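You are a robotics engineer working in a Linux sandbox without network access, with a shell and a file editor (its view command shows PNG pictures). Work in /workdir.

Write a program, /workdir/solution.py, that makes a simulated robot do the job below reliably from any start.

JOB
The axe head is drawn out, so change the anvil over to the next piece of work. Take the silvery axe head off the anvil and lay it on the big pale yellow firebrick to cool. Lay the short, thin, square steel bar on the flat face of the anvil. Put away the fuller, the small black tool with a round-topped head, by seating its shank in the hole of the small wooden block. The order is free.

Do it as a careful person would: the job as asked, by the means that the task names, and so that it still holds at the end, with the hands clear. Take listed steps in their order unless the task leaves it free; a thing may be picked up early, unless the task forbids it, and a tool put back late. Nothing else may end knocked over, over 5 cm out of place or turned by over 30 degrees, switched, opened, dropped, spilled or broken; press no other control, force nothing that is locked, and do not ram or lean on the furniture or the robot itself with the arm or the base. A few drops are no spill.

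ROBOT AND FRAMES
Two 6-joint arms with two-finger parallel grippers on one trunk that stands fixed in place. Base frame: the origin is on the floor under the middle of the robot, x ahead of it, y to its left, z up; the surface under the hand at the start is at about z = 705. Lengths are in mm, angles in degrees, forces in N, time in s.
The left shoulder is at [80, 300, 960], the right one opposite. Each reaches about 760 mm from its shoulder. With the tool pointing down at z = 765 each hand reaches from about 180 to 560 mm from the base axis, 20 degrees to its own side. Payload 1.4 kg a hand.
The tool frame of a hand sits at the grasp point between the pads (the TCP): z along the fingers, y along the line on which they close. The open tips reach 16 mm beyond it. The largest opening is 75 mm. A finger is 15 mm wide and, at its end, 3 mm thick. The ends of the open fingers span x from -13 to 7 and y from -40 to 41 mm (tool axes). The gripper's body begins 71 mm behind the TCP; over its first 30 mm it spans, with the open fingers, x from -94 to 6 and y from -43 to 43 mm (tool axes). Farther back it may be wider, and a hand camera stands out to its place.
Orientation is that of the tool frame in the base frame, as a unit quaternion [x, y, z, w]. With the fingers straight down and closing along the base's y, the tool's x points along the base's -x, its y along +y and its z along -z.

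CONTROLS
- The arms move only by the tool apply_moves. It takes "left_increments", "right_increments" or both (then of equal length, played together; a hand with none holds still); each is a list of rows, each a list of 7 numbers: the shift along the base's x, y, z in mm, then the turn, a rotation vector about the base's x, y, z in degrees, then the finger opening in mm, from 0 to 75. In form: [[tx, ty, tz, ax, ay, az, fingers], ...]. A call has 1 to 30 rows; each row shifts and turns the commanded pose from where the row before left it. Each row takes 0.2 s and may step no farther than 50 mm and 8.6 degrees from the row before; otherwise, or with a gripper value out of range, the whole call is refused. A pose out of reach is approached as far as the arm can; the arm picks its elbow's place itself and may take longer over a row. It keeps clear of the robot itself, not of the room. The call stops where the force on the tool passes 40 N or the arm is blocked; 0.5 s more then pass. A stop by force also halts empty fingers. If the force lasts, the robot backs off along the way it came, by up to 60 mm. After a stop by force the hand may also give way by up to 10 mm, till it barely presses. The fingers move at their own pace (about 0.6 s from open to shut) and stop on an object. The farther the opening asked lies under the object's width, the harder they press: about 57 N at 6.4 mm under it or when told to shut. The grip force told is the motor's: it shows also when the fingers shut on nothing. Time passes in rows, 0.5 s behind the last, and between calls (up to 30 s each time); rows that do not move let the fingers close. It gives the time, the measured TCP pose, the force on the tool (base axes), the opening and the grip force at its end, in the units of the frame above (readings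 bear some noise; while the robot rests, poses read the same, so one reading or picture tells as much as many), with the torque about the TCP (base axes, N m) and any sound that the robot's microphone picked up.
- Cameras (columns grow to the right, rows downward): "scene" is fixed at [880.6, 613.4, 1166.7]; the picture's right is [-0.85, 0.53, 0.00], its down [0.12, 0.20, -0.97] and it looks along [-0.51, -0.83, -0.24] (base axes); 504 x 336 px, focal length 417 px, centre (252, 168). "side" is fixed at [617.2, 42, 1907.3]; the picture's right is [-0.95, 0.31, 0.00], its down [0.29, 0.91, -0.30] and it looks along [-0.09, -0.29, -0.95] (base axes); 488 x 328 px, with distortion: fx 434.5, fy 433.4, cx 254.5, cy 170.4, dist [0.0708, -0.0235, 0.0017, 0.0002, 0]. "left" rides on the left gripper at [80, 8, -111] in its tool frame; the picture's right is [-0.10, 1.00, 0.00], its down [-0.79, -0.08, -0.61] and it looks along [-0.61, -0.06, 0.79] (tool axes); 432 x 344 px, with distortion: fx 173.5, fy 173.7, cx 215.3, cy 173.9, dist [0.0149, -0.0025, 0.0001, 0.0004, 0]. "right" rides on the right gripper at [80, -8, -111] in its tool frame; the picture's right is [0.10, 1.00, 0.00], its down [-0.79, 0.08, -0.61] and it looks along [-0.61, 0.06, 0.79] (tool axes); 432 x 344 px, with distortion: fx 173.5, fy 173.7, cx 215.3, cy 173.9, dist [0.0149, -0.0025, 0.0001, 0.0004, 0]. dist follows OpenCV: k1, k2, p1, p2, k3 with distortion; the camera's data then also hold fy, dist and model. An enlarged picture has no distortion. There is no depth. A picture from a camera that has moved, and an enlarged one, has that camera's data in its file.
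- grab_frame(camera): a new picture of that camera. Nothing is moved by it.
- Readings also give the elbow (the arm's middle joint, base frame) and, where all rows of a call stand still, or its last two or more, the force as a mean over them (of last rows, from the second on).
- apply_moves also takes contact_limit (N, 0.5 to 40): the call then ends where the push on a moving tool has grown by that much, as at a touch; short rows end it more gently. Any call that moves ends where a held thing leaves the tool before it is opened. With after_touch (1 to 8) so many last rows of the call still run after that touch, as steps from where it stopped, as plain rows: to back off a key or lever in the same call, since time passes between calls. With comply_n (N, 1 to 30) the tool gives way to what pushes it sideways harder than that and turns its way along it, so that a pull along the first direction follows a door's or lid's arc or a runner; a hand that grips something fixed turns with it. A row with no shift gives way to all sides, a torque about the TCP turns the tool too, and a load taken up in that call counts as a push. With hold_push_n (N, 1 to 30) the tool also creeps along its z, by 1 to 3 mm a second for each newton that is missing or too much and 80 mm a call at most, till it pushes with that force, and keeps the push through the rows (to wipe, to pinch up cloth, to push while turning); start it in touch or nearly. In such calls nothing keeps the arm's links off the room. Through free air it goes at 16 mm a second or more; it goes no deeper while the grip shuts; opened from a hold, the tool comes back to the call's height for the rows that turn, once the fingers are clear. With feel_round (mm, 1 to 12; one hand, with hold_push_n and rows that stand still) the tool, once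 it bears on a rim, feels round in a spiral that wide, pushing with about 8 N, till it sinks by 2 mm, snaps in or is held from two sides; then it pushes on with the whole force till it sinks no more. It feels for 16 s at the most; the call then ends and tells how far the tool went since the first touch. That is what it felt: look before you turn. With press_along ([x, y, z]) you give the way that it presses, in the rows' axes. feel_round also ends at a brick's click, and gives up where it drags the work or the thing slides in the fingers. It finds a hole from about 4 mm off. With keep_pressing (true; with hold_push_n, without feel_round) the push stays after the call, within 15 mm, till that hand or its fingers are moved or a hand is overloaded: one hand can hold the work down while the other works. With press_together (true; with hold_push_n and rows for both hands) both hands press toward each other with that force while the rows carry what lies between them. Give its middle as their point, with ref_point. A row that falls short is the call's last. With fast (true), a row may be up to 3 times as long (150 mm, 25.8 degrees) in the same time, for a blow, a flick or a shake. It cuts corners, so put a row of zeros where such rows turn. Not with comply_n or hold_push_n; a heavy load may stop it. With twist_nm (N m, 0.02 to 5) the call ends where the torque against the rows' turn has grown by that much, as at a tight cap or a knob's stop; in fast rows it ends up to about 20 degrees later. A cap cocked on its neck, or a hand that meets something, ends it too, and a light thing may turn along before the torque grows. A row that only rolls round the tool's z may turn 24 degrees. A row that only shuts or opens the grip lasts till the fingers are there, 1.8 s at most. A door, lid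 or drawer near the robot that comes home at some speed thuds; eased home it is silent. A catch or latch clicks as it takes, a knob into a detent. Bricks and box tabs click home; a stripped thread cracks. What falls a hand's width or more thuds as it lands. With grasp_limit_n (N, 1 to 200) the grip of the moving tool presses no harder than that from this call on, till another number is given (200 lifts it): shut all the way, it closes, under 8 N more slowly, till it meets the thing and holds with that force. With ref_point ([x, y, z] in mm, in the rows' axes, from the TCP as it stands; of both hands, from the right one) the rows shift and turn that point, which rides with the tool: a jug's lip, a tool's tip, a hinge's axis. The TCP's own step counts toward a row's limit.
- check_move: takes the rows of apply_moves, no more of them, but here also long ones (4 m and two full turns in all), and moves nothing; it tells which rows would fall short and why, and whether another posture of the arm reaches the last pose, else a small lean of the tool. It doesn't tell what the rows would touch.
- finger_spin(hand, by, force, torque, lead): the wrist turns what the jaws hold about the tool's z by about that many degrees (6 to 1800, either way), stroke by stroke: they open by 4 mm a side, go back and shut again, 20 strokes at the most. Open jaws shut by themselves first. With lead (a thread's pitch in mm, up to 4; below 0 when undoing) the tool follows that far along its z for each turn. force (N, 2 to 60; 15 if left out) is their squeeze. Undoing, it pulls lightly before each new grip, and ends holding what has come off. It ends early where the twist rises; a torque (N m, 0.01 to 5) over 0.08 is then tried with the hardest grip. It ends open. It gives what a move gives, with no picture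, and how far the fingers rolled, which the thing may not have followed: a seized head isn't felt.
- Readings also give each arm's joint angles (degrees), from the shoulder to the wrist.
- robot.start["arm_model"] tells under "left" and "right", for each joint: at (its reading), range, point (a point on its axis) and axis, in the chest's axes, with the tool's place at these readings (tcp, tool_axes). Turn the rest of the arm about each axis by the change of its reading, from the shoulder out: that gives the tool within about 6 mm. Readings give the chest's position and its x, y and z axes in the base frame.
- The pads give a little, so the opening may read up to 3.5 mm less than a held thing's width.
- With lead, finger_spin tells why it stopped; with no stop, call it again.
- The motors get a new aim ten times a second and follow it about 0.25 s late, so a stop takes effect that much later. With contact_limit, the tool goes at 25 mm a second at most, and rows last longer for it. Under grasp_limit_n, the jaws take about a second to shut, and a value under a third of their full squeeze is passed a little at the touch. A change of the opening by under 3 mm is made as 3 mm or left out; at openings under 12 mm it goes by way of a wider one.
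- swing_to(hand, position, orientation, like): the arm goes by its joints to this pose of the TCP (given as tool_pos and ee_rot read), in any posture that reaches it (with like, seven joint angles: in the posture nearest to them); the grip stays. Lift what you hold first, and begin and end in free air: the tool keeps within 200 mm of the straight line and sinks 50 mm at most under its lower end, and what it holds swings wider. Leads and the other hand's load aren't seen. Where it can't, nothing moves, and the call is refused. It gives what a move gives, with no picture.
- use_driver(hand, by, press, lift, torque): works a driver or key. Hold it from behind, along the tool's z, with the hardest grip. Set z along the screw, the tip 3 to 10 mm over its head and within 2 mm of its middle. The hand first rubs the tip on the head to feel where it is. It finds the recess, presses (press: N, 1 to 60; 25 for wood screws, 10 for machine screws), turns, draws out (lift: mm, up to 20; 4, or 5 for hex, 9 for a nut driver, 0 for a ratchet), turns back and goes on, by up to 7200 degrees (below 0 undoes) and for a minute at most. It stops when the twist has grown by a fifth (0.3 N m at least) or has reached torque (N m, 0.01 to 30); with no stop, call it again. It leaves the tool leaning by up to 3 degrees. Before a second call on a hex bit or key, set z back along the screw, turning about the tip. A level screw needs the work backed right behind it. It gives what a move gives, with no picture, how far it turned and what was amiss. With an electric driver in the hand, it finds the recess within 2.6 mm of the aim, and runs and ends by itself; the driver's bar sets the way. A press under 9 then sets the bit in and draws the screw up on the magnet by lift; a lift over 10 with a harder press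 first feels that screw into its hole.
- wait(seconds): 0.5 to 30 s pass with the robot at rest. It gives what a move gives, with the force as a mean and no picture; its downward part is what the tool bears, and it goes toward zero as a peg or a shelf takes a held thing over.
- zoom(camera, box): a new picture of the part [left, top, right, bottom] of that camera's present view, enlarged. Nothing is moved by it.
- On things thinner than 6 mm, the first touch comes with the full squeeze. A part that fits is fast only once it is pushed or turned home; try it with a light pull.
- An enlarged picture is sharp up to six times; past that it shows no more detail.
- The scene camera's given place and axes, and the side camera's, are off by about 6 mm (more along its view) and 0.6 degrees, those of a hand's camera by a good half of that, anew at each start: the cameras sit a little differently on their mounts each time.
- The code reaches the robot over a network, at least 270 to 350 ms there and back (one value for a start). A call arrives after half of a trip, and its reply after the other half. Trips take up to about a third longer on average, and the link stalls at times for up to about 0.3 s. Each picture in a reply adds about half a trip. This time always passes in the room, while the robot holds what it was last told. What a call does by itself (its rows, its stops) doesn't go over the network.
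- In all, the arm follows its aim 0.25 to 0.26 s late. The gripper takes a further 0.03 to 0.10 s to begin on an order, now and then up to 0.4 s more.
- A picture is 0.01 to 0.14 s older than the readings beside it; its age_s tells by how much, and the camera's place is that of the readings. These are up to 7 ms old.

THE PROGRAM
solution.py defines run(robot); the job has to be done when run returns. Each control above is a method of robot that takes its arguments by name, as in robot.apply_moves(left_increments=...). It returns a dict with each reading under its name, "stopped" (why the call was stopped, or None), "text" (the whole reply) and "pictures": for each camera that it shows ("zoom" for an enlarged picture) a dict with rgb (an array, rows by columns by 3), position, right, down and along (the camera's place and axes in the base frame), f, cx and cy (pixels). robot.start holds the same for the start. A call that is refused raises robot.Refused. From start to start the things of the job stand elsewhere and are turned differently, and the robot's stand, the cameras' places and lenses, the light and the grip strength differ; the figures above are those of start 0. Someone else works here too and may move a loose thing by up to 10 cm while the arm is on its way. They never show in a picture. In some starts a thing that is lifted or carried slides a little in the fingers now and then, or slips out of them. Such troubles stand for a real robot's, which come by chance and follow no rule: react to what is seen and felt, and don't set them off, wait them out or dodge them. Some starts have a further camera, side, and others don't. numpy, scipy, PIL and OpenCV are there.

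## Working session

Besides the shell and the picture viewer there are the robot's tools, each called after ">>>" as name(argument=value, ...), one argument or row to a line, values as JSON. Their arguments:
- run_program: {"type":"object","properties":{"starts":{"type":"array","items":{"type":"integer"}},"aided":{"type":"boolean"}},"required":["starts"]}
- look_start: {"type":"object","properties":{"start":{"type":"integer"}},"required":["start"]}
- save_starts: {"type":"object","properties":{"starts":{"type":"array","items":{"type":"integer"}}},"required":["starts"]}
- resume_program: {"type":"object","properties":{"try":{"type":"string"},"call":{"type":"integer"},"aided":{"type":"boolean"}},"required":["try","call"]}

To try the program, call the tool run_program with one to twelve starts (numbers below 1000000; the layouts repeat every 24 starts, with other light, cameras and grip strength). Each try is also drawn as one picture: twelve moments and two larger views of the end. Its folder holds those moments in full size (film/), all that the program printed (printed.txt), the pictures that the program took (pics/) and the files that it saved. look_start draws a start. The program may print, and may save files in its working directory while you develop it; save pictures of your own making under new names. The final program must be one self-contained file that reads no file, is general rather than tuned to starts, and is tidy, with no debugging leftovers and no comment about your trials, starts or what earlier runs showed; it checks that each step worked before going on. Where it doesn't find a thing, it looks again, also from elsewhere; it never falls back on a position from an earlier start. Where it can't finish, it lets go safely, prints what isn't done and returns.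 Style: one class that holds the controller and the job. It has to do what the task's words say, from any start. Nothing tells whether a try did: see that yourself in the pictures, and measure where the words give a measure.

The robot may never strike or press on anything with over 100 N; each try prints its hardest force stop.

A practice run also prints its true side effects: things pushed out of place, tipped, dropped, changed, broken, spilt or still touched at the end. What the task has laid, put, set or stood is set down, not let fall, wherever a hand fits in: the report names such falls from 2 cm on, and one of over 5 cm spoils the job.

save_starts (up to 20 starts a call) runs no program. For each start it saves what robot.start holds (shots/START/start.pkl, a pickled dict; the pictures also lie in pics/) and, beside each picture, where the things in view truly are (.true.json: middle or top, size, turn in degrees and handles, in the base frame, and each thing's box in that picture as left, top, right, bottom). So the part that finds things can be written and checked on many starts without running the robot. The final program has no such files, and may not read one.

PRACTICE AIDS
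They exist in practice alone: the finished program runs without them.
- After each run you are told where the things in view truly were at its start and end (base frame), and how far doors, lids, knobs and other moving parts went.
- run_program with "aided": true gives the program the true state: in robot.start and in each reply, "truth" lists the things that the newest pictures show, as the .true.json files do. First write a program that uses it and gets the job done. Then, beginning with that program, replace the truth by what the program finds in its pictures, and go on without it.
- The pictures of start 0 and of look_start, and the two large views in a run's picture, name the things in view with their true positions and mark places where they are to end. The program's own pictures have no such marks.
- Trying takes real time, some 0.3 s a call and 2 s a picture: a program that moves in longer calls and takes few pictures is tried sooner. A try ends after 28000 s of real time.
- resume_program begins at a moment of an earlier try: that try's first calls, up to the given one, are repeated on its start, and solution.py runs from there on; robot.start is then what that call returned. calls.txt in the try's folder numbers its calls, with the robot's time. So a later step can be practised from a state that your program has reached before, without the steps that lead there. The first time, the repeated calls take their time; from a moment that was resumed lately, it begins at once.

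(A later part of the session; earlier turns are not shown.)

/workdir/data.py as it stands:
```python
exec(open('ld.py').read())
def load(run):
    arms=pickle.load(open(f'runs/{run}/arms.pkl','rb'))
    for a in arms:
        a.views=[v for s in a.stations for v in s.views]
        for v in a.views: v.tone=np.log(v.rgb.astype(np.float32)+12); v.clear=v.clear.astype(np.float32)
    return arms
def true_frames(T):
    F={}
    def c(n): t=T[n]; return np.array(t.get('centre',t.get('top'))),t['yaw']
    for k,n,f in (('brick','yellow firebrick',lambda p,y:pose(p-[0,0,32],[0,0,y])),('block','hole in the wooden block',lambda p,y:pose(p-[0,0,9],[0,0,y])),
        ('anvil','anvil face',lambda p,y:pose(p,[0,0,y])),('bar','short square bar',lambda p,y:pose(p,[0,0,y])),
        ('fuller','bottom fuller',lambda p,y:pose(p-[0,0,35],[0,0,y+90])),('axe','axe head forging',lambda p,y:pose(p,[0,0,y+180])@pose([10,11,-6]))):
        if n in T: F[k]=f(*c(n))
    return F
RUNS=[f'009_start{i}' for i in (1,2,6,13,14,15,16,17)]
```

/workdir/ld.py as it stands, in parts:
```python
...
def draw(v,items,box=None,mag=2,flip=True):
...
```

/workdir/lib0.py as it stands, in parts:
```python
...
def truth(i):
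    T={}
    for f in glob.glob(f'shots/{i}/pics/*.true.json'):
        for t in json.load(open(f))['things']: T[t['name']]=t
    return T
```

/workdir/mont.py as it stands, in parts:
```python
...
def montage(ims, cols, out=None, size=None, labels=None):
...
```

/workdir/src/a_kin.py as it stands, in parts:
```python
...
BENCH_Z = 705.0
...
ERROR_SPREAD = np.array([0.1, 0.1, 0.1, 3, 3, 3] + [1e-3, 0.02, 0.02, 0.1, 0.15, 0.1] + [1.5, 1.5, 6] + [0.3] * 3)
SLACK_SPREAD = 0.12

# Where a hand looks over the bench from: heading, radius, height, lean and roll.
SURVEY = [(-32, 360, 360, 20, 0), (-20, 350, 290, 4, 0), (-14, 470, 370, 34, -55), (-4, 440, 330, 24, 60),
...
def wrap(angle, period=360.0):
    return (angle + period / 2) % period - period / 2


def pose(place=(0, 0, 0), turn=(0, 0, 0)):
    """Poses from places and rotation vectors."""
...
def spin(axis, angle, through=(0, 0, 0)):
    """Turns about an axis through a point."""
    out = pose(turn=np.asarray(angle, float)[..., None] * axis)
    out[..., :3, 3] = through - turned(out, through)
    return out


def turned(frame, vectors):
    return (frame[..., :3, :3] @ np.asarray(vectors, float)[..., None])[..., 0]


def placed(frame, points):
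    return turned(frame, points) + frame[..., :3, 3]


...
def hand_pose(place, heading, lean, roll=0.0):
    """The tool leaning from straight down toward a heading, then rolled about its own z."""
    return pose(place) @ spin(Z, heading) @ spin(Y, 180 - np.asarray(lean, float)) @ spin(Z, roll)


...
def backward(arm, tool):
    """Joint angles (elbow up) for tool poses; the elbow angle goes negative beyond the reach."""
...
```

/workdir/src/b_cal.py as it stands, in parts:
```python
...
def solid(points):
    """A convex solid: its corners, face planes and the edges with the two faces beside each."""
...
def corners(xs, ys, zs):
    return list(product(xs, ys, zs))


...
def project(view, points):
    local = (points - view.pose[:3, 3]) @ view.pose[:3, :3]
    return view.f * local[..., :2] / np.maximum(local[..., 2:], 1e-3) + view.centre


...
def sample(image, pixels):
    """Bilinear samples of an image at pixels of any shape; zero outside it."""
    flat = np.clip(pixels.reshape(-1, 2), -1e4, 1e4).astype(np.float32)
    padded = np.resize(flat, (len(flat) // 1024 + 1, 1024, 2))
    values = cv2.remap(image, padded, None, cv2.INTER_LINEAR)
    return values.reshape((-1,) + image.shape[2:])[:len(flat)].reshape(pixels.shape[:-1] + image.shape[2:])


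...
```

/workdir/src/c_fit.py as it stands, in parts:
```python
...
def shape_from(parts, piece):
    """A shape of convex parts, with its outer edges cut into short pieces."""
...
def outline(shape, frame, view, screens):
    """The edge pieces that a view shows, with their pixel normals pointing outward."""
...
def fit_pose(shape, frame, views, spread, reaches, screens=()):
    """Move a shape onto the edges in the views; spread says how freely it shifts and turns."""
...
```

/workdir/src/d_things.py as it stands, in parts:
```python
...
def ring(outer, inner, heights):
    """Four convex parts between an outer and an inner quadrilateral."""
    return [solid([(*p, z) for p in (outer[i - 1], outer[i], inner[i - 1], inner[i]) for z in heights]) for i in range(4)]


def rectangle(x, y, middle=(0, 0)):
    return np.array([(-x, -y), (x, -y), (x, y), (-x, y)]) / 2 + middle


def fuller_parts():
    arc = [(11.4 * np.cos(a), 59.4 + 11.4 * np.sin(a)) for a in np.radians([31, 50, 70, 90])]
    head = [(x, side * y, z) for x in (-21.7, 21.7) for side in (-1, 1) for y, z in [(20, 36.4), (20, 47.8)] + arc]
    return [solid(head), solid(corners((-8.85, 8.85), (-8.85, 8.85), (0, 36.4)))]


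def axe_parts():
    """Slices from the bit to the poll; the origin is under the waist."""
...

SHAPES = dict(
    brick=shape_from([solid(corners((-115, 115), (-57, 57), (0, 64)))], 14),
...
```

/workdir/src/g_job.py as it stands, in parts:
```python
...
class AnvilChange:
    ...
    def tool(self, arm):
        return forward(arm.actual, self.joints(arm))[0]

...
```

View /workdir/start0/pics/000_scene.png

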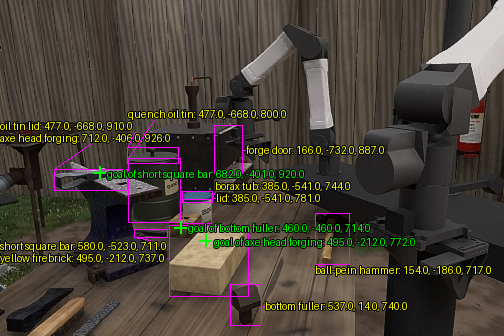

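```bash
cd /workdir; cat > v1.py <<'E'
exec(open('data.py').read())
R,L=load('009_start13')
print([ (v.tag) for v in R.views]); print([v.tag for v in L.views])
ims=[np.uint8(255*(v.rgb[::-1,::-1,::-1]/255.)**.7) for v in R.views[:12]]
ims=[cv2.resize(i,(432,344)) for i in ims]
cv2.imwrite('pics/a.png',np.vstack([np.hstack(ims[i:i+4]) for i in (0,4,8)]))
print({k:(t.get('centre',t.get('top')),t.get('size'),t['yaw']) for k,t in R.views[0].truth.items()})
E
python v1.py; cat mont.py; cat exp4.py
```

```text
['survey', 'survey', 'survey', 'survey', 'survey', 'survey', 'survey', 'fuller', 'fuller', 'anvil', 'bar', 'block', 'block', 'bar', 'near', 'fuller2', 'fuller2']
['survey', 'survey', 'survey', 'survey', 'survey', 'survey', 'survey', 'near', 'fuller2', 'fuller2']
import sys, cv2, numpy as np
def montage(ims, cols, out=None, size=None, labels=None):
    ims=[cv2.imread(i) if isinstance(i,str) else i for i in ims]
    ims=[cv2.cvtColor(i,cv2.COLOR_GRAY2BGR) if i.ndim==2 else i for i in ims]
    if size: ims=[cv2.resize(i,size,interpolation=cv2.INTER_AREA if i.shape[1]>size[0] else cv2.INTER_CUBIC) for i in ims]
    h=max(i.shape[0] for i in ims); w=max(i.shape[1] for i in ims)
    rows=(len(ims)+cols-1)//cols
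    M=np.zeros((rows*h,cols*w,3),np.uint8)
    for k,i in enumerate(ims):
        r,c=divmod(k,cols); M[r*h:r*h+i.shape[0],c*w:c*w+i.shape[1]]=i
        if labels: cv2.putText(M,str(labels[k]),(c*w+4,r*h+16),0,0.5,(0,255,255),1)
    if out: cv2.imwrite(out,M)
    return M
if __name__=='__main__':
    import os
    montage(sys.argv[3:],int(sys.argv[2]),sys.argv[1],labels=[os.path.basename(f)[:-4] for f in sys.argv[3:]])
def run(robot):
    spy=Spy(robot); job=AnvilChange(spy); R,L=job.arms; out={}
    def go(arm,T):
        job.follow(arm,job.glide(arm,[backward(arm.actual,T)],40)); 
    def tag(v,t): v.tag=t; v.truth=dict(spy.truth); return v
    def P(n): t=spy.truth[n]; return np.array(t.get('centre',t.get('top')))
    job.slide(L,pose([0,0,110])@job.tool(L),30); go(L,job.perch(L,-15,300,350,10))
    t0=time.process_time(); job.survey(R)
    for s in R.stations: tag(s.views[0],'survey')
    out['e0']=R.error.copy()
    tag(job.look(R,P('bottom fuller'),200),'fuller')
    go(R,job.perch(R,15,400,300,20)); tag(job.look(R,P('bottom fuller'),200),'fuller')
    go(R,job.perch(R,-5,460,330,33)); tag(job.look(R,P('anvil face'),330),'anvil')
    go(R,job.perch(R,-25,400,290,10)); tag(job.look(R,P('short square bar'),280),'bar');  tag(job.look(R,P('hole in the wooden block'),200),'block')
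    T0=hand_pose(P('hole in the wooden block')+[-10,10,140],-40,30); go(R,T0); tag(job.look(R,P('hole in the wooden block'),200),'block');  tag(job.look(R,P('short square bar'),280),'bar')
    for k in range(8):
        T=pose(np.random.default_rng(k).normal(size=3)*[15,3][k%2])@T0 if k%2==0 else pose(np.random.default_rng(k).normal(size=3)*2)@T; e=[]
        for j in range(3): job.slide(R,T); e.append(np.linalg.norm((job.tool(R)-T)[:3,3]))
        print(np.round(e,1),end=' ')
    job.slide(R,pose([0,0,120])@job.tool(R),30)
    go(R,job.perch(R,-15,300,350,10))
    job.survey(L)
    for s in L.stations: tag(s.views[0],'survey')
    f=P('bottom fuller')
    go(L,job.perch(L,-15,300,350,10)); go(R,job.perch(R,15,400,300,20)); go(R,hand_pose(f+[-45,-20,45],10,38)); job.robot.wait(seconds=1.5); tag(job.look(R),'near'); tag(job.look(R,P('bottom fuller'),170),'fuller2')
    go(R,hand_pose(f+[-110,-30,150],30,25)); tag(job.look(R,P('bottom fuller'),170),'fuller2');  go(R,job.perch(R,15,400,300,20)); go(R,job.perch(R,-15,300,350,10))
    f=P('bottom fuller'); go(L,job.perch(L,25,400,300,20))
    go(L,hand_pose(f+[-60,50,70],-35,30)); tag(job.look(L),'near'); tag(job.look(L,P('bottom fuller'),170),'fuller2')
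    go(L,hand_pose(f+[-110,-30,150],0,25)); tag(job.look(L,P('bottom fuller'),170),'fuller2')
    
    for a in job.arms:
        for s in a.stations:
            for v in s.views: del v.tone, v.marks; v.clear=np.uint8(v.clear)
    pickle.dump(job.arms,open('arms.pkl','wb'))
    pickle.dump([c[:2]+({k:v for k,v in c[2].items() if k!='pictures'},) for c in spy.calls],open('calls.pkl','wb'))Traceback (most recent call last):
  File "/workdir/v1.py", line 7, in <module>
    print({k:(t.get('centre',t.get('top')),t.get('size'),t['yaw']) for k,t in R.views[0].truth.items()})
                                                         ~^^^^^^^
KeyError: 'yaw'
```

View /workdir/pics/a.png

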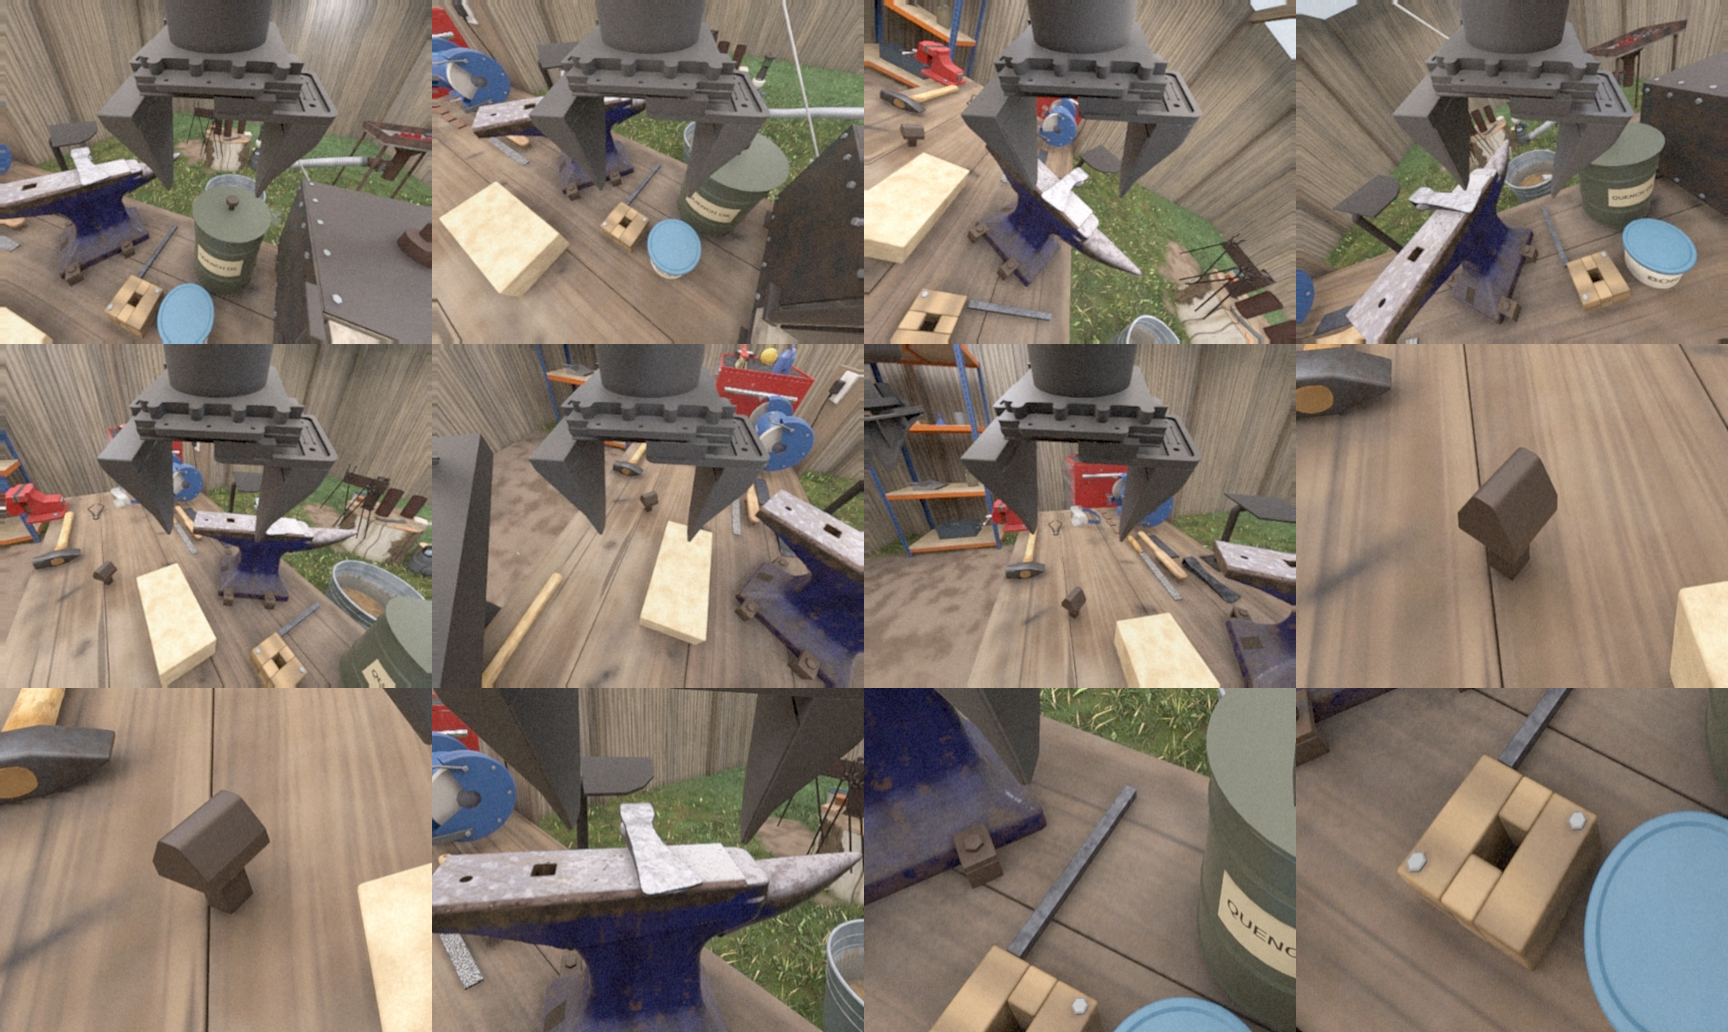

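```bash
cd /workdir; python - <<'E'
import json
d=json.load(open('shots/0/pics/000_side.true.json')) if __import__('os').path.exists('shots/0/pics/000_side.true.json') else None
import glob
seen={}
for f in glob.glob('shots/0/**/*.true.json',recursive=True):
    d=json.load(open(f))
    for t in (d if isinstance(d,list) else d.get('things',d)):
        seen[t['name']]={k:v for k,v in t.items() if k not in('box','name')}
for k,v in seen.items(): print(k,v)
E
cat c1.py | head -30
```

```text
axe head forging {'centre': [712.0, -406.0, 926.0], 'size': [164.0, 63.0, 32.0], 'yaw': -169.0, 'tilt': 0, 'foot_top_z': [910.0, 943.0]}
yellow firebrick {'centre': [495.0, -212.0, 737.0], 'size': [230.0, 114.0, 64.0], 'yaw': -135.0, 'tilt': 0, 'foot_top_z': [705.0, 769.0]}
short square bar {'centre': [580.0, -523.0, 711.0], 'size': [170.0, 12.0, 12.0], 'yaw': -45.0, 'tilt': 0, 'foot_top_z': [705.0, 717.0]}
anvil face {'top': [682.0, -401.0, 920.0], 'size': [166.0, 66.0], 'yaw': -79.0}
bottom fuller {'centre': [537.0, 14.0, 740.0], 'size': [40.0, 44.0, 70.0], 'yaw': -90.0, 'tilt': 0, 'foot_top_z': [705.0, 775.0]}
hole in the wooden block {'top': [460.0, -460.0, 714.0], 'size': [21.0, 21.0], 'yaw': -135.0}
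forge door {'centre': [166.0, -732.0, 887.0], 'handles': [[65.0, -772.0, 890.0]], 'moves': 'turns', 'axis': [0.0, 0.0, -1.0], 'pivot': [266.0, -625.0, 885.0], 'now': 0.0, 'shut_open': [0.0, 100.0]}
cross-pein hammer {'centre': [665.0, 326.0, 721.0], 'size': [340.0, 115.0, 38.0], 'yaw': -135.0, 'tilt': 1, 'foot_top_z': [697.0, 744.0]}
lid {'centre': [385.0, -541.0, 781.0], 'size': [96.0, 96.0, 10.0], 'yaw': -135.0, 'tilt': 0, 'foot_top_z': [776.0, 786.0]}
borax tub {'centre': [385.0, -541.0, 744.0], 'size': [88.0, 88.0, 77.0], 'yaw': -135.0, 'tilt': 0, 'foot_top_z': [705.0, 782.0]}
beeswax tin {'centre': [-99.0, -495.0, 716.0], 'size': [80.0, 80.0, 22.0], 'yaw': -135.0, 'tilt': 0, 'foot_top_z': [705.0, 727.0]}
ball-pein hammer {'centre': [154.0, -186.0, 717.0], 'size': [286.0, 100.0, 30.0], 'yaw': -135.0, 'tilt': 1, 'foot_top_z': [699.0, 736.0]}
oil tin lid {'centre': [477.0, -668.0, 910.0], 'size': [160.0, 160.0, 31.0], 'yaw': -135.0, 'tilt': 0, 'foot_top_z': [895.0, 926.0], 'handles': [[477.0, -668.0, 920.0]]}
quench oil tin {'centre': [477.0, -668.0, 800.0], 'size': [150.0, 150.0, 190.0], 'yaw': -135.0, 'tilt': 0, 'foot_top_z': [705.0, 895.0]}
wax brush {'centre': [-172.0, -557.0, 711.0], 'size': [155.0, 30.0, 12.0], 'yaw': -50.0, 'tilt': 0, 'foot_top_z': [705.0, 717.0]}
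exec(open('data.py').read())
ims=[]; ST={}
for run in RUNS:
    R,L=load(run); F=true_frames(R.views[-1].truth); F['fuller']=true_frames(R.views[0].truth)['fuller']; V=[v for v in R.views if v.tag=='survey']
    g=np.stack(np.meshgrid(np.arange(200,650,10.),np.arange(-450,200,10.),[705.]),-1).reshape(-1,3)
    W=[np.median(sample(v.tone,project(v,g))[sample(v.clear,project(v,g))>.9],0) for v in V]; wood=np.median(W,0)
    print(run,'wood',np.exp(wood)-12,'per view L',np.array(W)[:,1]-wood[1],'err',R.error[3:6],R.error[12:15],'pairs',len(R.pairs))
    for k,sh in SHAPES.items():
        r=fit_pose(sh,F[k],[v for v in R.views if v.tag in('survey',k if k!='axe' else 'anvil')],[20,20,4,.1,.1,10],[8,6,4,3,2],[(SHAPES['axe'],F['axe'])] if k=='anvil' else [])
        if k=='axe': F[k]=r.frame
        C=[]
        for v in V:
            m=cv2.erode(shadow_of(v,sh.parts,r.frame),np.ones((3,3)))*(v.clear>.9); C.append(v.tone[m>0]-wood)
        C=np.concatenate(C); C=np.c_[C[:,1],C[:,0]-C[:,1],C[:,2]-C[:,1]]
        ST.setdefault(k,[]).append(np.r_[(r.frame-F[k])[:3,3],turn_between(F[k],r.frame)[2],r.score,np.percentile(C,[20,50,80],axis=0).T.ravel()])
    ims.append(np.uint8(255*(V[4].rgb[::-1,::-1,::-1]/255.)))
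np.set_printoptions(formatter={'float':lambda x:'%5.2f'%x})
for k,a in ST.items(): print(k); print(np.array(a)[:5]); print(' mean',np.mean(a,0)[5:],'sd',np.std(a,0)[6::3])
montage(ims,4,'pics/a.png')
```

```bash
cd /workdir; python - <<'E'
s=open('src/d_things.py').read()
s=s[:s.index('SHAPES = dict(')]
s+='''def kind(parts, piece, colour, spread, rests=((0, 0, 0),), period=180, **more):
    """A thing's shape, its colour against the bench's, and the ways it can rest on a floor at z = 0."""
    shape = shape_from(parts, piece)
    shape.colour, shape.spread, shape.period = np.array(colour), np.array(spread), period
    shape.rests = pose(turn=rests)
    for rest in shape.rests:
        points = placed(rest, shape.corners)
        rest[:3, 3] = -(points.min(0) + points.max(0) * (X + Y)) / [2, 2, 1]
    shape.size = np.ptp(shape.corners, axis=0)
    shape.middle = shape.corners.min(0) + shape.size / 2
    vars(shape).update(more)
    return shape


KINDS = dict(
    brick=kind([solid(corners((-115, 115), (-57, 57), (0, 64)))], 14, (0.67, -0.06, -0.05), (0.2, 0.05, 0.08)),
    block=kind(ring(rectangle(80, 70), rectangle(21, 21), (0, 44)), 7, (0.25, 0.03, -0.1), (0.3, 0.05, 0.06)),
    anvil=kind(ring([(-187, -39), (89, -33), (89, 37), (-187, 37)], rectangle(21, 20.5, (-94, 2)), (-0.8, 0)), 11,
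               (0.47, -0.13, 0.2), (0.25, 0.06, 0.07), period=360),
    bar=kind([solid(corners((-85, 85), (-6, 6), (-6, 6)))], 8, (-0.15, -0.16, 0.23), (0.35, 0.08, 0.11)),
    fuller=kind(fuller_parts(), 7, (-0.72, 0.0, 0.04), (0.3, 0.07, 0.09), period=360,
                rests=[(0, 0, 0), (121.5, 0, 0), (90, 0, 0), (0, 90, 0)]),
    axe=kind(axe_parts(), 10, (0.57, -0.16, 0.21), (0.25, 0.06, 0.07), period=360, rests=[(0, -3, 0), (180, 0, 0)]))
SHAPES = KINDS
'''
open('src/d_things.py','w').write(s)
E
cat > src/e_find.py <<'E'


# ---------------------------------------------------------------- finding things

def grid(low, high, step, height=0.0):
    xs, ys = np.meshgrid(np.arange(low[0], high[0], step), np.arange(low[1], high[1], step), indexing="ij")
    return np.stack([xs, ys, np.full(xs.shape, height)], -1)


def bench_tone(views):
    points = grid((200, -450), (650, 450), 10.0, BENCH_Z)
    tones = [sample(v.tone, pixels)[sample(v.clear, pixels) > 0.9] for v in views for pixels in [project(v, points)]]
    return np.median(np.concatenate(tones), axis=0)


def likeness(view, colour, spread):
    """How well each pixel fits a colour (lightness, redness and blueness against the bench)."""
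    red, green, blue = np.moveaxis(cv2.GaussianBlur(view.tone, (0, 0), 0.8) - view.bench, -1, 0)
    misfit = (((np.stack([green, red - green, blue - green], -1) - colour) / spread) ** 2).sum(-1)
    return np.float32(1 / (1 + (misfit / 4) ** 2))


def blobs(shape, views, likes, points, count):
    """The places and yaws on a level grid at which a patch of the thing's size and colour stands out."""
    step = points[1, 0, 0] - points[0, 0, 0]
    total, weight = np.zeros((2,) + points.shape[:2], np.float32)
    for view, like in zip(views, likes):
        pixels = project(view, points)
        seen = sample(view.clear, pixels) * (view.f / np.linalg.norm(points - view.pose[:3, 3], axis=-1))
        total, weight = total + seen * sample(like, pixels), weight + seen
    picture = np.float32(total / (weight + 0.05))
    half = step * np.ceil((np.linalg.norm(shape.size[:2]) / 2 + 25) / step)
    around = grid((-half, -half), (half + 1, half + 1), step)
    yaws, answers = np.arange(0, 180, max(4, 800 / shape.size[0])), []
    for yaw in yaws:
        outside = (np.abs(turned(spin(Z, -yaw), around)) - shape.size / 2)[..., :2].max(-1)
        core, rim = np.clip(0.5 - outside / step, 0, 1), np.abs(outside - 15) < 9
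        answers.append(cv2.filter2D(picture, -1, np.float32(core / core.sum() - rim / rim.sum())))
    best = np.max(answers, axis=0)
    peaks = np.argwhere(best == ndimage.maximum_filter(best, int(40 / step)))
    peaks = peaks[np.argsort(-best[tuple(peaks.T)])[:count]]
    return [(points[i, j], yaws[np.argmax([a[i, j] for a in answers])]) for i, j in peaks if best[i, j] > 0.05]


def contrast(shape, frame, views, likes, shifts, screens):
    """For each shift of a pose: how far its outline has the thing's colour inside and another outside."""
    total, weight = np.zeros(len(shifts)), 1e-6
    for view, like in zip(views, likes):
        edge = outline(shape, frame, view, screens)
        if edge.rim.any():
            pixels = project(view, edge.points[edge.rim] + shifts[:, None])
            across = (edge.normals * np.maximum(3 * edge.scale, 1.2)[:, None])[edge.rim]
            step = np.linalg.norm(sample(view.tone, pixels - across) - sample(view.tone, pixels + across), axis=-1)
            inside, outside = sample(like, pixels - across), sample(like, pixels + across)
            lengths = np.linalg.norm(edge.runs[edge.rim], axis=1)
            total += (inside * (1 - outside + step / (step + 0.2)) / 2) @ lengths
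            weight += lengths.sum()
    return total / weight


def polish(shape, frame, views, likes, spread, screens):
    """Fit a shape from a near guess, and rate it by its edges and its colour."""
    fit = fit_pose(shape, frame, views, spread, (8, 6, 4, 3, 2), screens)
    fit.score = np.sqrt(fit.score * contrast(shape, fit.frame, views, likes, np.zeros((1, 3)), screens)[0])
    return fit


def search(shape, views, points, screens=(), count=3):
    """The best fit of a thing resting on a level grid of points, or None."""
    likes = [likeness(view, shape.colour, shape.spread) for view in views]
    shifts, fits = grid((-20, -20), (21, 21), 4.0).reshape(-1, 3), []
    for place, yaw in blobs(shape, views, likes, points + Z * shape.size[2] * shape.bulk, count):
        place = place - Z * shape.size[2] * shape.bulk
        near = np.argsort([-sample(v.clear, project(v, place)) * v.f / np.linalg.norm(v.pose[:3, 3] - place) for v in views])[:4]
        seen_in = [views[i] for i in near], [likes[i] for i in near]
        yaws = yaw + (np.arange(0, shape.period, 180) if shape.size[0] > 100 else np.arange(0, shape.period, 18))
        guesses = []
        for turn, rest in product(yaws, shape.rests):
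            frame = pose(place, turn * Z) @ rest
            scores = contrast(shape, frame, *seen_in, shifts, screens)
            guesses.append((scores.max(), pose(shifts[scores.argmax()]) @ frame))
        guesses.sort(key=lambda guess: -guess[0])
        fits += [polish(shape, frame, *seen_in, RESTING, screens) for _, frame in guesses[:6]]
    return max(fits, key=lambda fit: fit.score, default=None)
E
python - <<'E'
import re
s=open('/workdir/src/d_things.py').read()
s=s.replace("period=180, **more)","period=180, bulk=0.9, **more)").replace("    vars(shape).update(more)","    vars(shape).update(more, bulk=bulk)").replace("period=360,\n                rests=[(0, 0, 0), (121.5","period=360, bulk=0.45,\n                rests=[(0, 0, 0), (121.5")
open('/workdir/src/d_things.py','w').write(s)
s=open('/workdir/src/a_kin.py').read()
s=s.replace("SLACK_SPREAD = 0.12\n","SLACK_SPREAD = 0.12\nRESTING = (20, 20, 3, 0.5, 0.5, 15)  # how freely a resting thing shifts and turns in a fit\n")
open('/workdir/src/a_kin.py','w').write(s)
E
cat > d1.py <<'E'
exec(open('data.py').read())
def yaw(F): return np.degrees(np.arctan2(F[1,0],F[0,0]))
for run in RUNS:
    R,L=load(run); F=true_frames(R.views[-1].truth); F['fuller']=true_frames(R.views[0].truth)['fuller']; V=[v for v in R.views if v.tag=='survey']
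    b=bench_tone(V)
    for v in R.views: v.bench=b
    line=run[4:]; out={}
    for k in ('brick','block','anvil','axe','bar','fuller'):
        t=time.time()
        if k=='axe': c=out['anvil'][:3,3]; P=grid(c-170,c+170,4.,c[2]-3)
        else: P=grid((150,-750),(900,500),4.,BENCH_Z+(214 if k=='anvil' else 0))
        r=search(KINDS[k],V,P)
        if r is None: line+=f' | {k} none'; continue
        out[k]=r.frame; e=placed(r.frame,KINDS[k].middle)-placed(F[k],KINDS[k].middle)
        line+=f' | {k} {np.round(e).astype(int)} {wrap(yaw(r.frame)-yaw(F[k]),180 if k not in("anvil","axe") else 360):.0f} t{np.degrees(np.arccos(r.frame[2,2])):.0f} s{r.score:.2f} {time.time()-t:.1f}s'
    print(line)
E
python d1.py
```

```text
start1 | brick [-2  0  0] 0 t0 s0.73 0.3s | block [-3 -2  2] 0 t0 s0.60 0.6s | anvil [-2  1 -1] -0 t1 s0.71 0.4s | axe [2 1 0] 1 t2 s0.48 0.4s | bar [-3 -2  1] -1 t0 s0.44 0.3s | fuller [-2  2  0] -3 t0 s0.54 0.9s
start2 | brick [-3  1 -4] 1 t1 s0.67 0.3s | block [-1  1 -3] 1 t0 s0.58 0.6s | anvil [-6  1 -4] -2 t1 s0.64 0.4s | axe [-57 -70   4] 86 t180 s0.42 0.4s | bar [220 423  -2] 90 t0 s0.52 0.3s | fuller [-5  2 -2] -0 t0 s0.58 1.1s
start6 | brick [-4  1  0] 1 t1 s0.72 0.3s | block [-2  0  0] 1 t0 s0.60 0.5s | anvil [-2  4 -3] 0 t1 s0.73 0.4s | axe [11  8  2] -169 t180 s0.49 0.4s | bar [-2  2  0] 0 t0 s0.46 0.3s | fuller [-6  3  0] -1 t0 s0.58 1.1s
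start13 | brick [ 0  0 -5] -0 t0 s0.68 0.5s | block [-2  0 -4] -0 t0 s0.62 1.2s | anvil [ 0  1 -7] -1 t1 s0.71 0.5s | axe [-53 -73  -2] 86 t180 s0.42 0.3s | bar [ 1 -4 -5] -1 t0 s0.46 0.3s | fuller [ 2  2 -5] -0 t0 s0.55 0.8s
start14 | brick [0 0 0] -1 t0 s0.67 0.3s | block [-3 -1  2] -0 t0 s0.64 0.6s | anvil [-1 -2  0] -1 t1 s0.76 0.3s | axe [-81  99   3] 86 t180 s0.42 0.3s | bar [211 399   1] 89 t0 s0.46 0.3s | fuller [2 1 0] -0 t0 s0.60 1.1s
start15 | brick [-4  1 -4] 0 t1 s0.74 0.4s | block [-4  0 -2] 0 t0 s0.64 0.8s | anvil [-2  3 -6] -0 t0 s0.75 0.5s | axe [-67 133  -7] 86 t3 s0.41 0.5s | bar [-2  2  4] 0 t0 s0.48 0.4s | fuller [-5  2 -2] 0 t0 s0.58 1.2s
start16 | brick [-4  1 -2] 0 t0 s0.67 0.5s | block [-3  1  0] 1 t0 s0.58 0.5s | anvil [-9  2 -1] -2 t1 s0.62 0.4s | axe [3 4 6] -170 t180 s0.49 0.3s | bar [-2  1 -2] 0 t0 s0.42 0.3s | fuller [-4  5 -3] -2 t0 s0.53 0.8s
start17 | brick [ 0 -1  2] -1 t1 s0.73 0.3s | block [-4 -1  7] -0 t0 s0.64 0.5s | anvil [-2 -2  3] -0 t0 s0.75 0.4s | axe [-54 -73   9] 84 t180 s0.42 0.4s | bar [217 397  -3] 89 t0 s0.47 0.3s | fuller [ 2 -1  3] -1 t0 s0.55 0.8s
```

```bash
cd /workdir; sed -i 's/    return max(fits, key=lambda fit: fit.score, default=None)/    return sorted(fits, key=lambda fit: -fit.score)/; s/"""The best fit of a thing resting on a level grid of points, or None."""/"""Fits of a thing resting on a level grid of points, the best first."""/' src/e_find.py
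cat > d2.py <<'E'
exec(open('data.py').read())
def yaw(F): return np.degrees(np.arctan2(F[1,0],F[0,0]))
ims=[]
for run in RUNS:
    R,L=load(run); F=true_frames(R.views[-1].truth); F['fuller']=true_frames(R.views[0].truth)['fuller']; V=[v for v in R.views if v.tag=='survey']
    b=bench_tone(V)
    for v in R.views: v.bench=b
    line=run[4:]; out={}
    for k in ('anvil','axe','bar'):
        W=V+[v for v in R.views if v.tag==dict(axe='anvil').get(k,k)]
        if k=='axe': c=out['anvil'][:3,3]; P=grid(c-170,c+170,4.,c[2]-5)
        else: P=grid((150,-750),(900,500),4.,BENCH_Z+(214 if k=='anvil' else 0))
        rs=search(KINDS[k],W,P,count=5)
        out[k]=rs[0].frame; seen=[]
        if k=='anvil': continue
        line+=f' | {k}'
        for r in rs:
            e=placed(r.frame,KINDS[k].middle)-placed(F[k],KINDS[k].middle); key=(*np.round(e/20),round(wrap(yaw(r.frame)-yaw(F[k]),360 if k=='axe' else 180)/20),r.frame[2,2]>0)
            if key in seen or len(seen)>2: continue
            seen.append(key); line+=f' {np.round(e).astype(int)} {wrap(yaw(r.frame)-yaw(F[k]),180 if k not in("anvil","axe") else 360):.0f} t{np.degrees(np.arccos(r.frame[2,2])):.0f} s{r.score:.2f};'
        ims.append(draw(W[-1],[(KINDS[k],out[k])],1.4))
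    print(line)
montage(ims,4,'pics/a.png',size=(300,300))
E
python d2.py
```

```text
start1 | axe [7 0 7] -171 t180 s0.47; [2 1 0] 1 t2 s0.46; [-15   8   3] 10 t179 s0.41; | bar [216 401  -5] 89 t0 s0.43; [-20 791   0] -11 t0 s0.37; [ 21 -23   1] 1 t0 s0.37;
start2 | axe [ 4  5 -5] 2 t2 s0.45; [-12  12  -3] 11 t180 s0.43; [7 3 3] -171 t179 s0.43; | bar [220 423  -2] 90 t0 s0.52; [ 15 -15  -2] 1 t0 s0.41; [-29 786   2] -7 t0 s0.38;
start6 | axe [ 2  5 -1] 1 t2 s0.48; [8 4 5] -170 t180 s0.47; [-15  13   1] 10 t180 s0.42; | bar [-2  2  1] 1 t0 s0.46; [211 417   3] 90 t0 s0.45; [-27 794   0] -8 t0 s0.38;
start13 | axe [14  3 -1] -170 t180 s0.47; [ 3  0 -5] 0 t2 s0.46; [-14   7  -3] 10 t179 s0.40; | bar [206 400   0] 89 t0 s0.46; [-19 787   1] -9 t0 s0.40; [ 21 -22  -3] 1 t0 s0.38;
start14 | axe [ 5 -3  9] -172 t179 s0.44; [-5 -3  0] 1 t2 s0.43; [-50  47  -1] 84 t3 s0.42; | bar [211 399   1] 89 t0 s0.46; [-3 -3  2] -1 t0 s0.45; [-14 787   1] -8 t0 s0.40;
start15 | axe [ 3  4 -3] 2 t3 s0.46; [-13  10  -4] 10 t180 s0.44; [11  3 -1] -172 t180 s0.43; | bar [200 405   0] -90 t0 s0.47; [ 12 -10   1] 0 t0 s0.41; [-26 793   1] -9 t0 s0.39;
start16 | axe [5 4 5] -170 t180 s0.46; [ 0  4 -3] 1 t2 s0.46; [-19  12   1] 9 t179 s0.38; | bar [-2  3  0] 2 t0 s0.39; [221 421   0] 88 t0 s0.37; [-27 792   1] -9 t0 s0.35;
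start17 | axe [-8 -4  3] 1 t2 s0.46; [-13   7   5] 9 t180 s0.44; [12  1  8] -172 t179 s0.42; | bar [217 397  -3] 89 t0 s0.47; [-12 791   0] -8 t0 s0.38; [ 21 -25   0] -1 t0 s0.37;
```

View /workdir/pics/a.png

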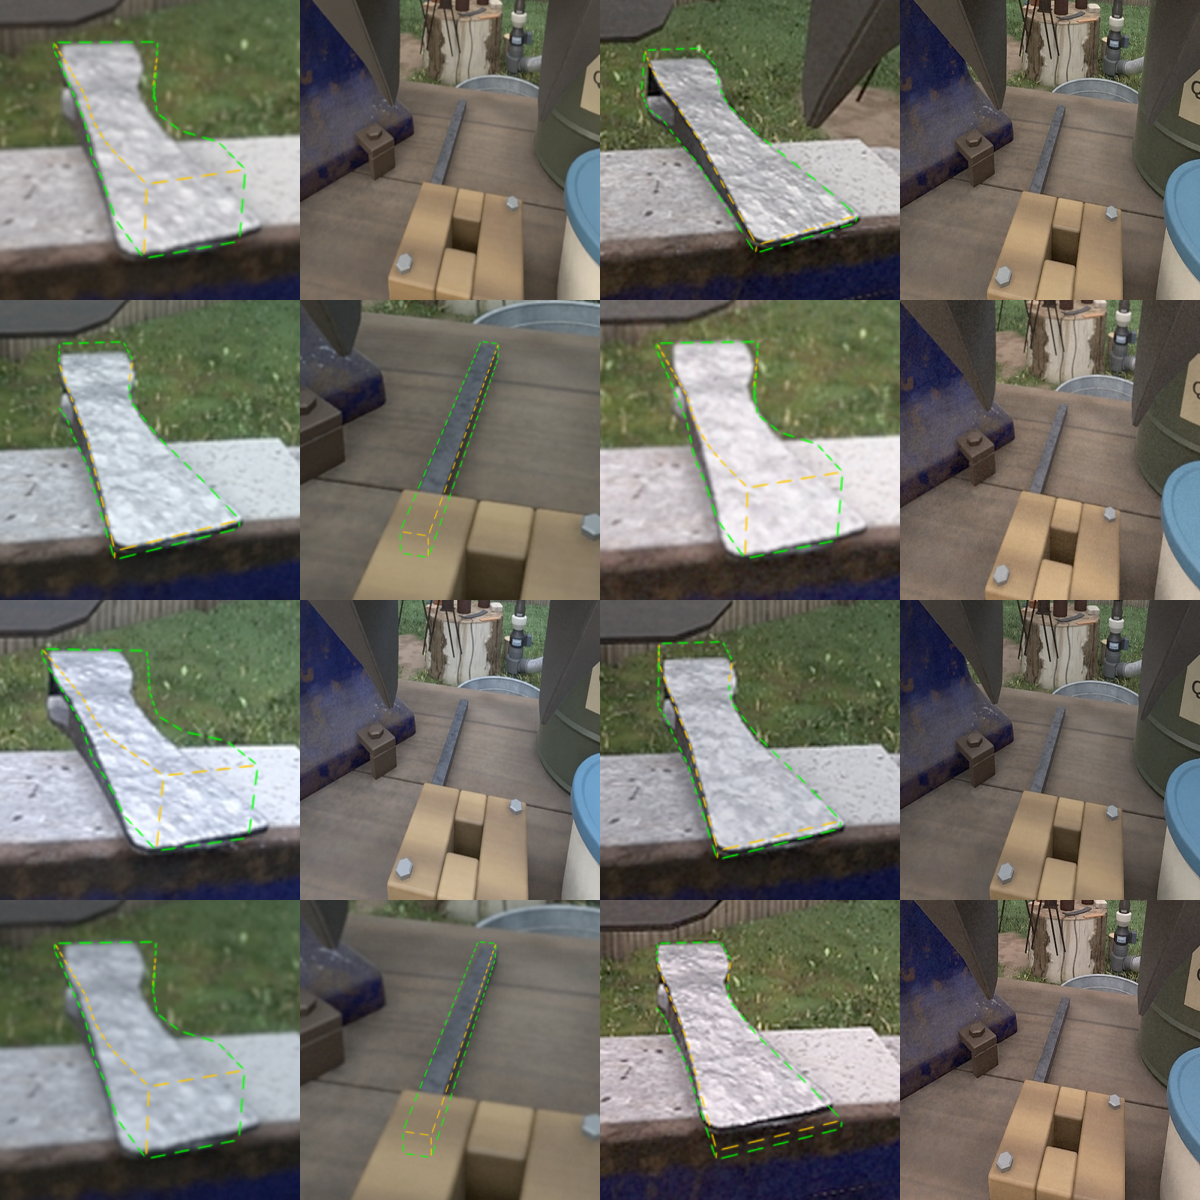

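```bash
cd /workdir; cat > r1.py <<'E'
exec(open('data.py').read())
R,L=load(RUNS[0]); print(R.limits.tolist(), R.points, R.tool[:3,3], R.at)
for P in ([682,-401,937],[682,-330,937],[717,-366,937],[690,-366,937],[747,-371,930]):
    az=np.degrees(np.arctan2(P[1]+300,P[0]-80)); s=f'{P} r={np.hypot(P[0]-80,P[1]+300):.0f}: '
    for dh in (0,20,40):
        ls=np.arange(0,90.); q=backward(R,hand_pose(P,az+dh,ls))
        for m in (5,20):
            ok=(q[:,2]>m)&(q[:,3]<86); s+=f' dh{dh},elbow>{m}: {ls[ok][0] if ok.any() else None}'
    print(s)
E
python r1.py; ls runs/010*/ runs/009_start13
```

```text
[[-148.0, 173.0], [-88.0, 118.0], [2.0, 175.0], [-88.0, 88.0], [2.0, 178.0], [-118.0, 118.0]] [[  59.9 -300.   919.3]
 [  79.9 -300.1  960.2]
 [ 198.4 -300.6 1196.1]
 [ 440.7 -301.7 1126. ]
 [ 481.1 -301.9 1052.5]
 [ 442.1 -301.5 1016.7]] [ 399.7 -300.9  885.2] [-0.26 26.67 93.22 59.39 89.67 -0.34]
[682, -401, 937] r=610:  dh0,elbow>5: 40.0 dh0,elbow>20: 43.0 dh20,elbow>5: 42.0 dh20,elbow>20: 45.0 dh40,elbow>5: 49.0 dh40,elbow>20: 52.0
[682, -330, 937] r=603:  dh0,elbow>5: 39.0 dh0,elbow>20: 41.0 dh20,elbow>5: 41.0 dh20,elbow>20: 43.0 dh40,elbow>5: 47.0 dh40,elbow>20: 50.0
[717, -366, 937] r=640:  dh0,elbow>5: 47.0 dh0,elbow>20: 50.0 dh20,elbow>5: 49.0 dh20,elbow>20: 52.0 dh40,elbow>5: 58.0 dh40,elbow>20: 61.0
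[690, -366, 937] r=614:  dh0,elbow>5: 41.0 dh0,elbow>20: 43.0 dh20,elbow>5: 43.0 dh20,elbow>20: 45.0 dh40,elbow>5: 50.0 dh40,elbow>20: 53.0
[747, -371, 930] r=671:  dh0,elbow>5: 54.0 dh0,elbow>20: 57.0 dh20,elbow>5: 57.0 dh20,elbow>20: 59.0 dh40,elbow>5: 67.0 dh40,elbow>20: 70.0
runs/009_start13:
arms.pkl
calls.pkl
calls.txt
film
film.png
pics
printed.txt
solution.py

runs/010_start1/:
calls.txt
film
film.png
pics
printed.txt
solution.py

runs/010_start14/:
calls.txt
film
film.png
pics
printed.txt
solution.py
```

```bash
cd /workdir; python - <<'E'
import pickle,cv2,numpy as np
exec(open('data.py').read())
ims=[]
for run in RUNS[:4]:
    R,L=load(run)
    for v in L.views[4:7]: ims.append(np.uint8(255*(v.rgb[::-1,::-1,::-1]/255.)**.7))
import glob
print(glob.glob('runs/009_start13/film/*'))
im=cv2.imread(sorted(glob.glob('runs/009_start13/film/*'))[4]); print(im.shape)
montage(sorted(glob.glob('runs/009_start13/film/*'))[3:9],3,'pics/a.png')
E
```

```text
['runs/009_start13/film/10_167s.png', 'runs/009_start13/film/02_32s.png', 'runs/009_start13/film/07_104s.png', 'runs/009_start13/film/11_184s.png', 'runs/009_start13/film/01_13s.png', 'runs/009_start13/film/09_139s.png', 'runs/009_start13/film/00_0s.png', 'runs/009_start13/film/05_72s.png', 'runs/009_start13/film/08_119s.png', 'runs/009_start13/film/04_61s.png', 'runs/009_start13/film/06_88s.png', 'runs/009_start13/film/03_46s.png']
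(400, 640, 3)
```

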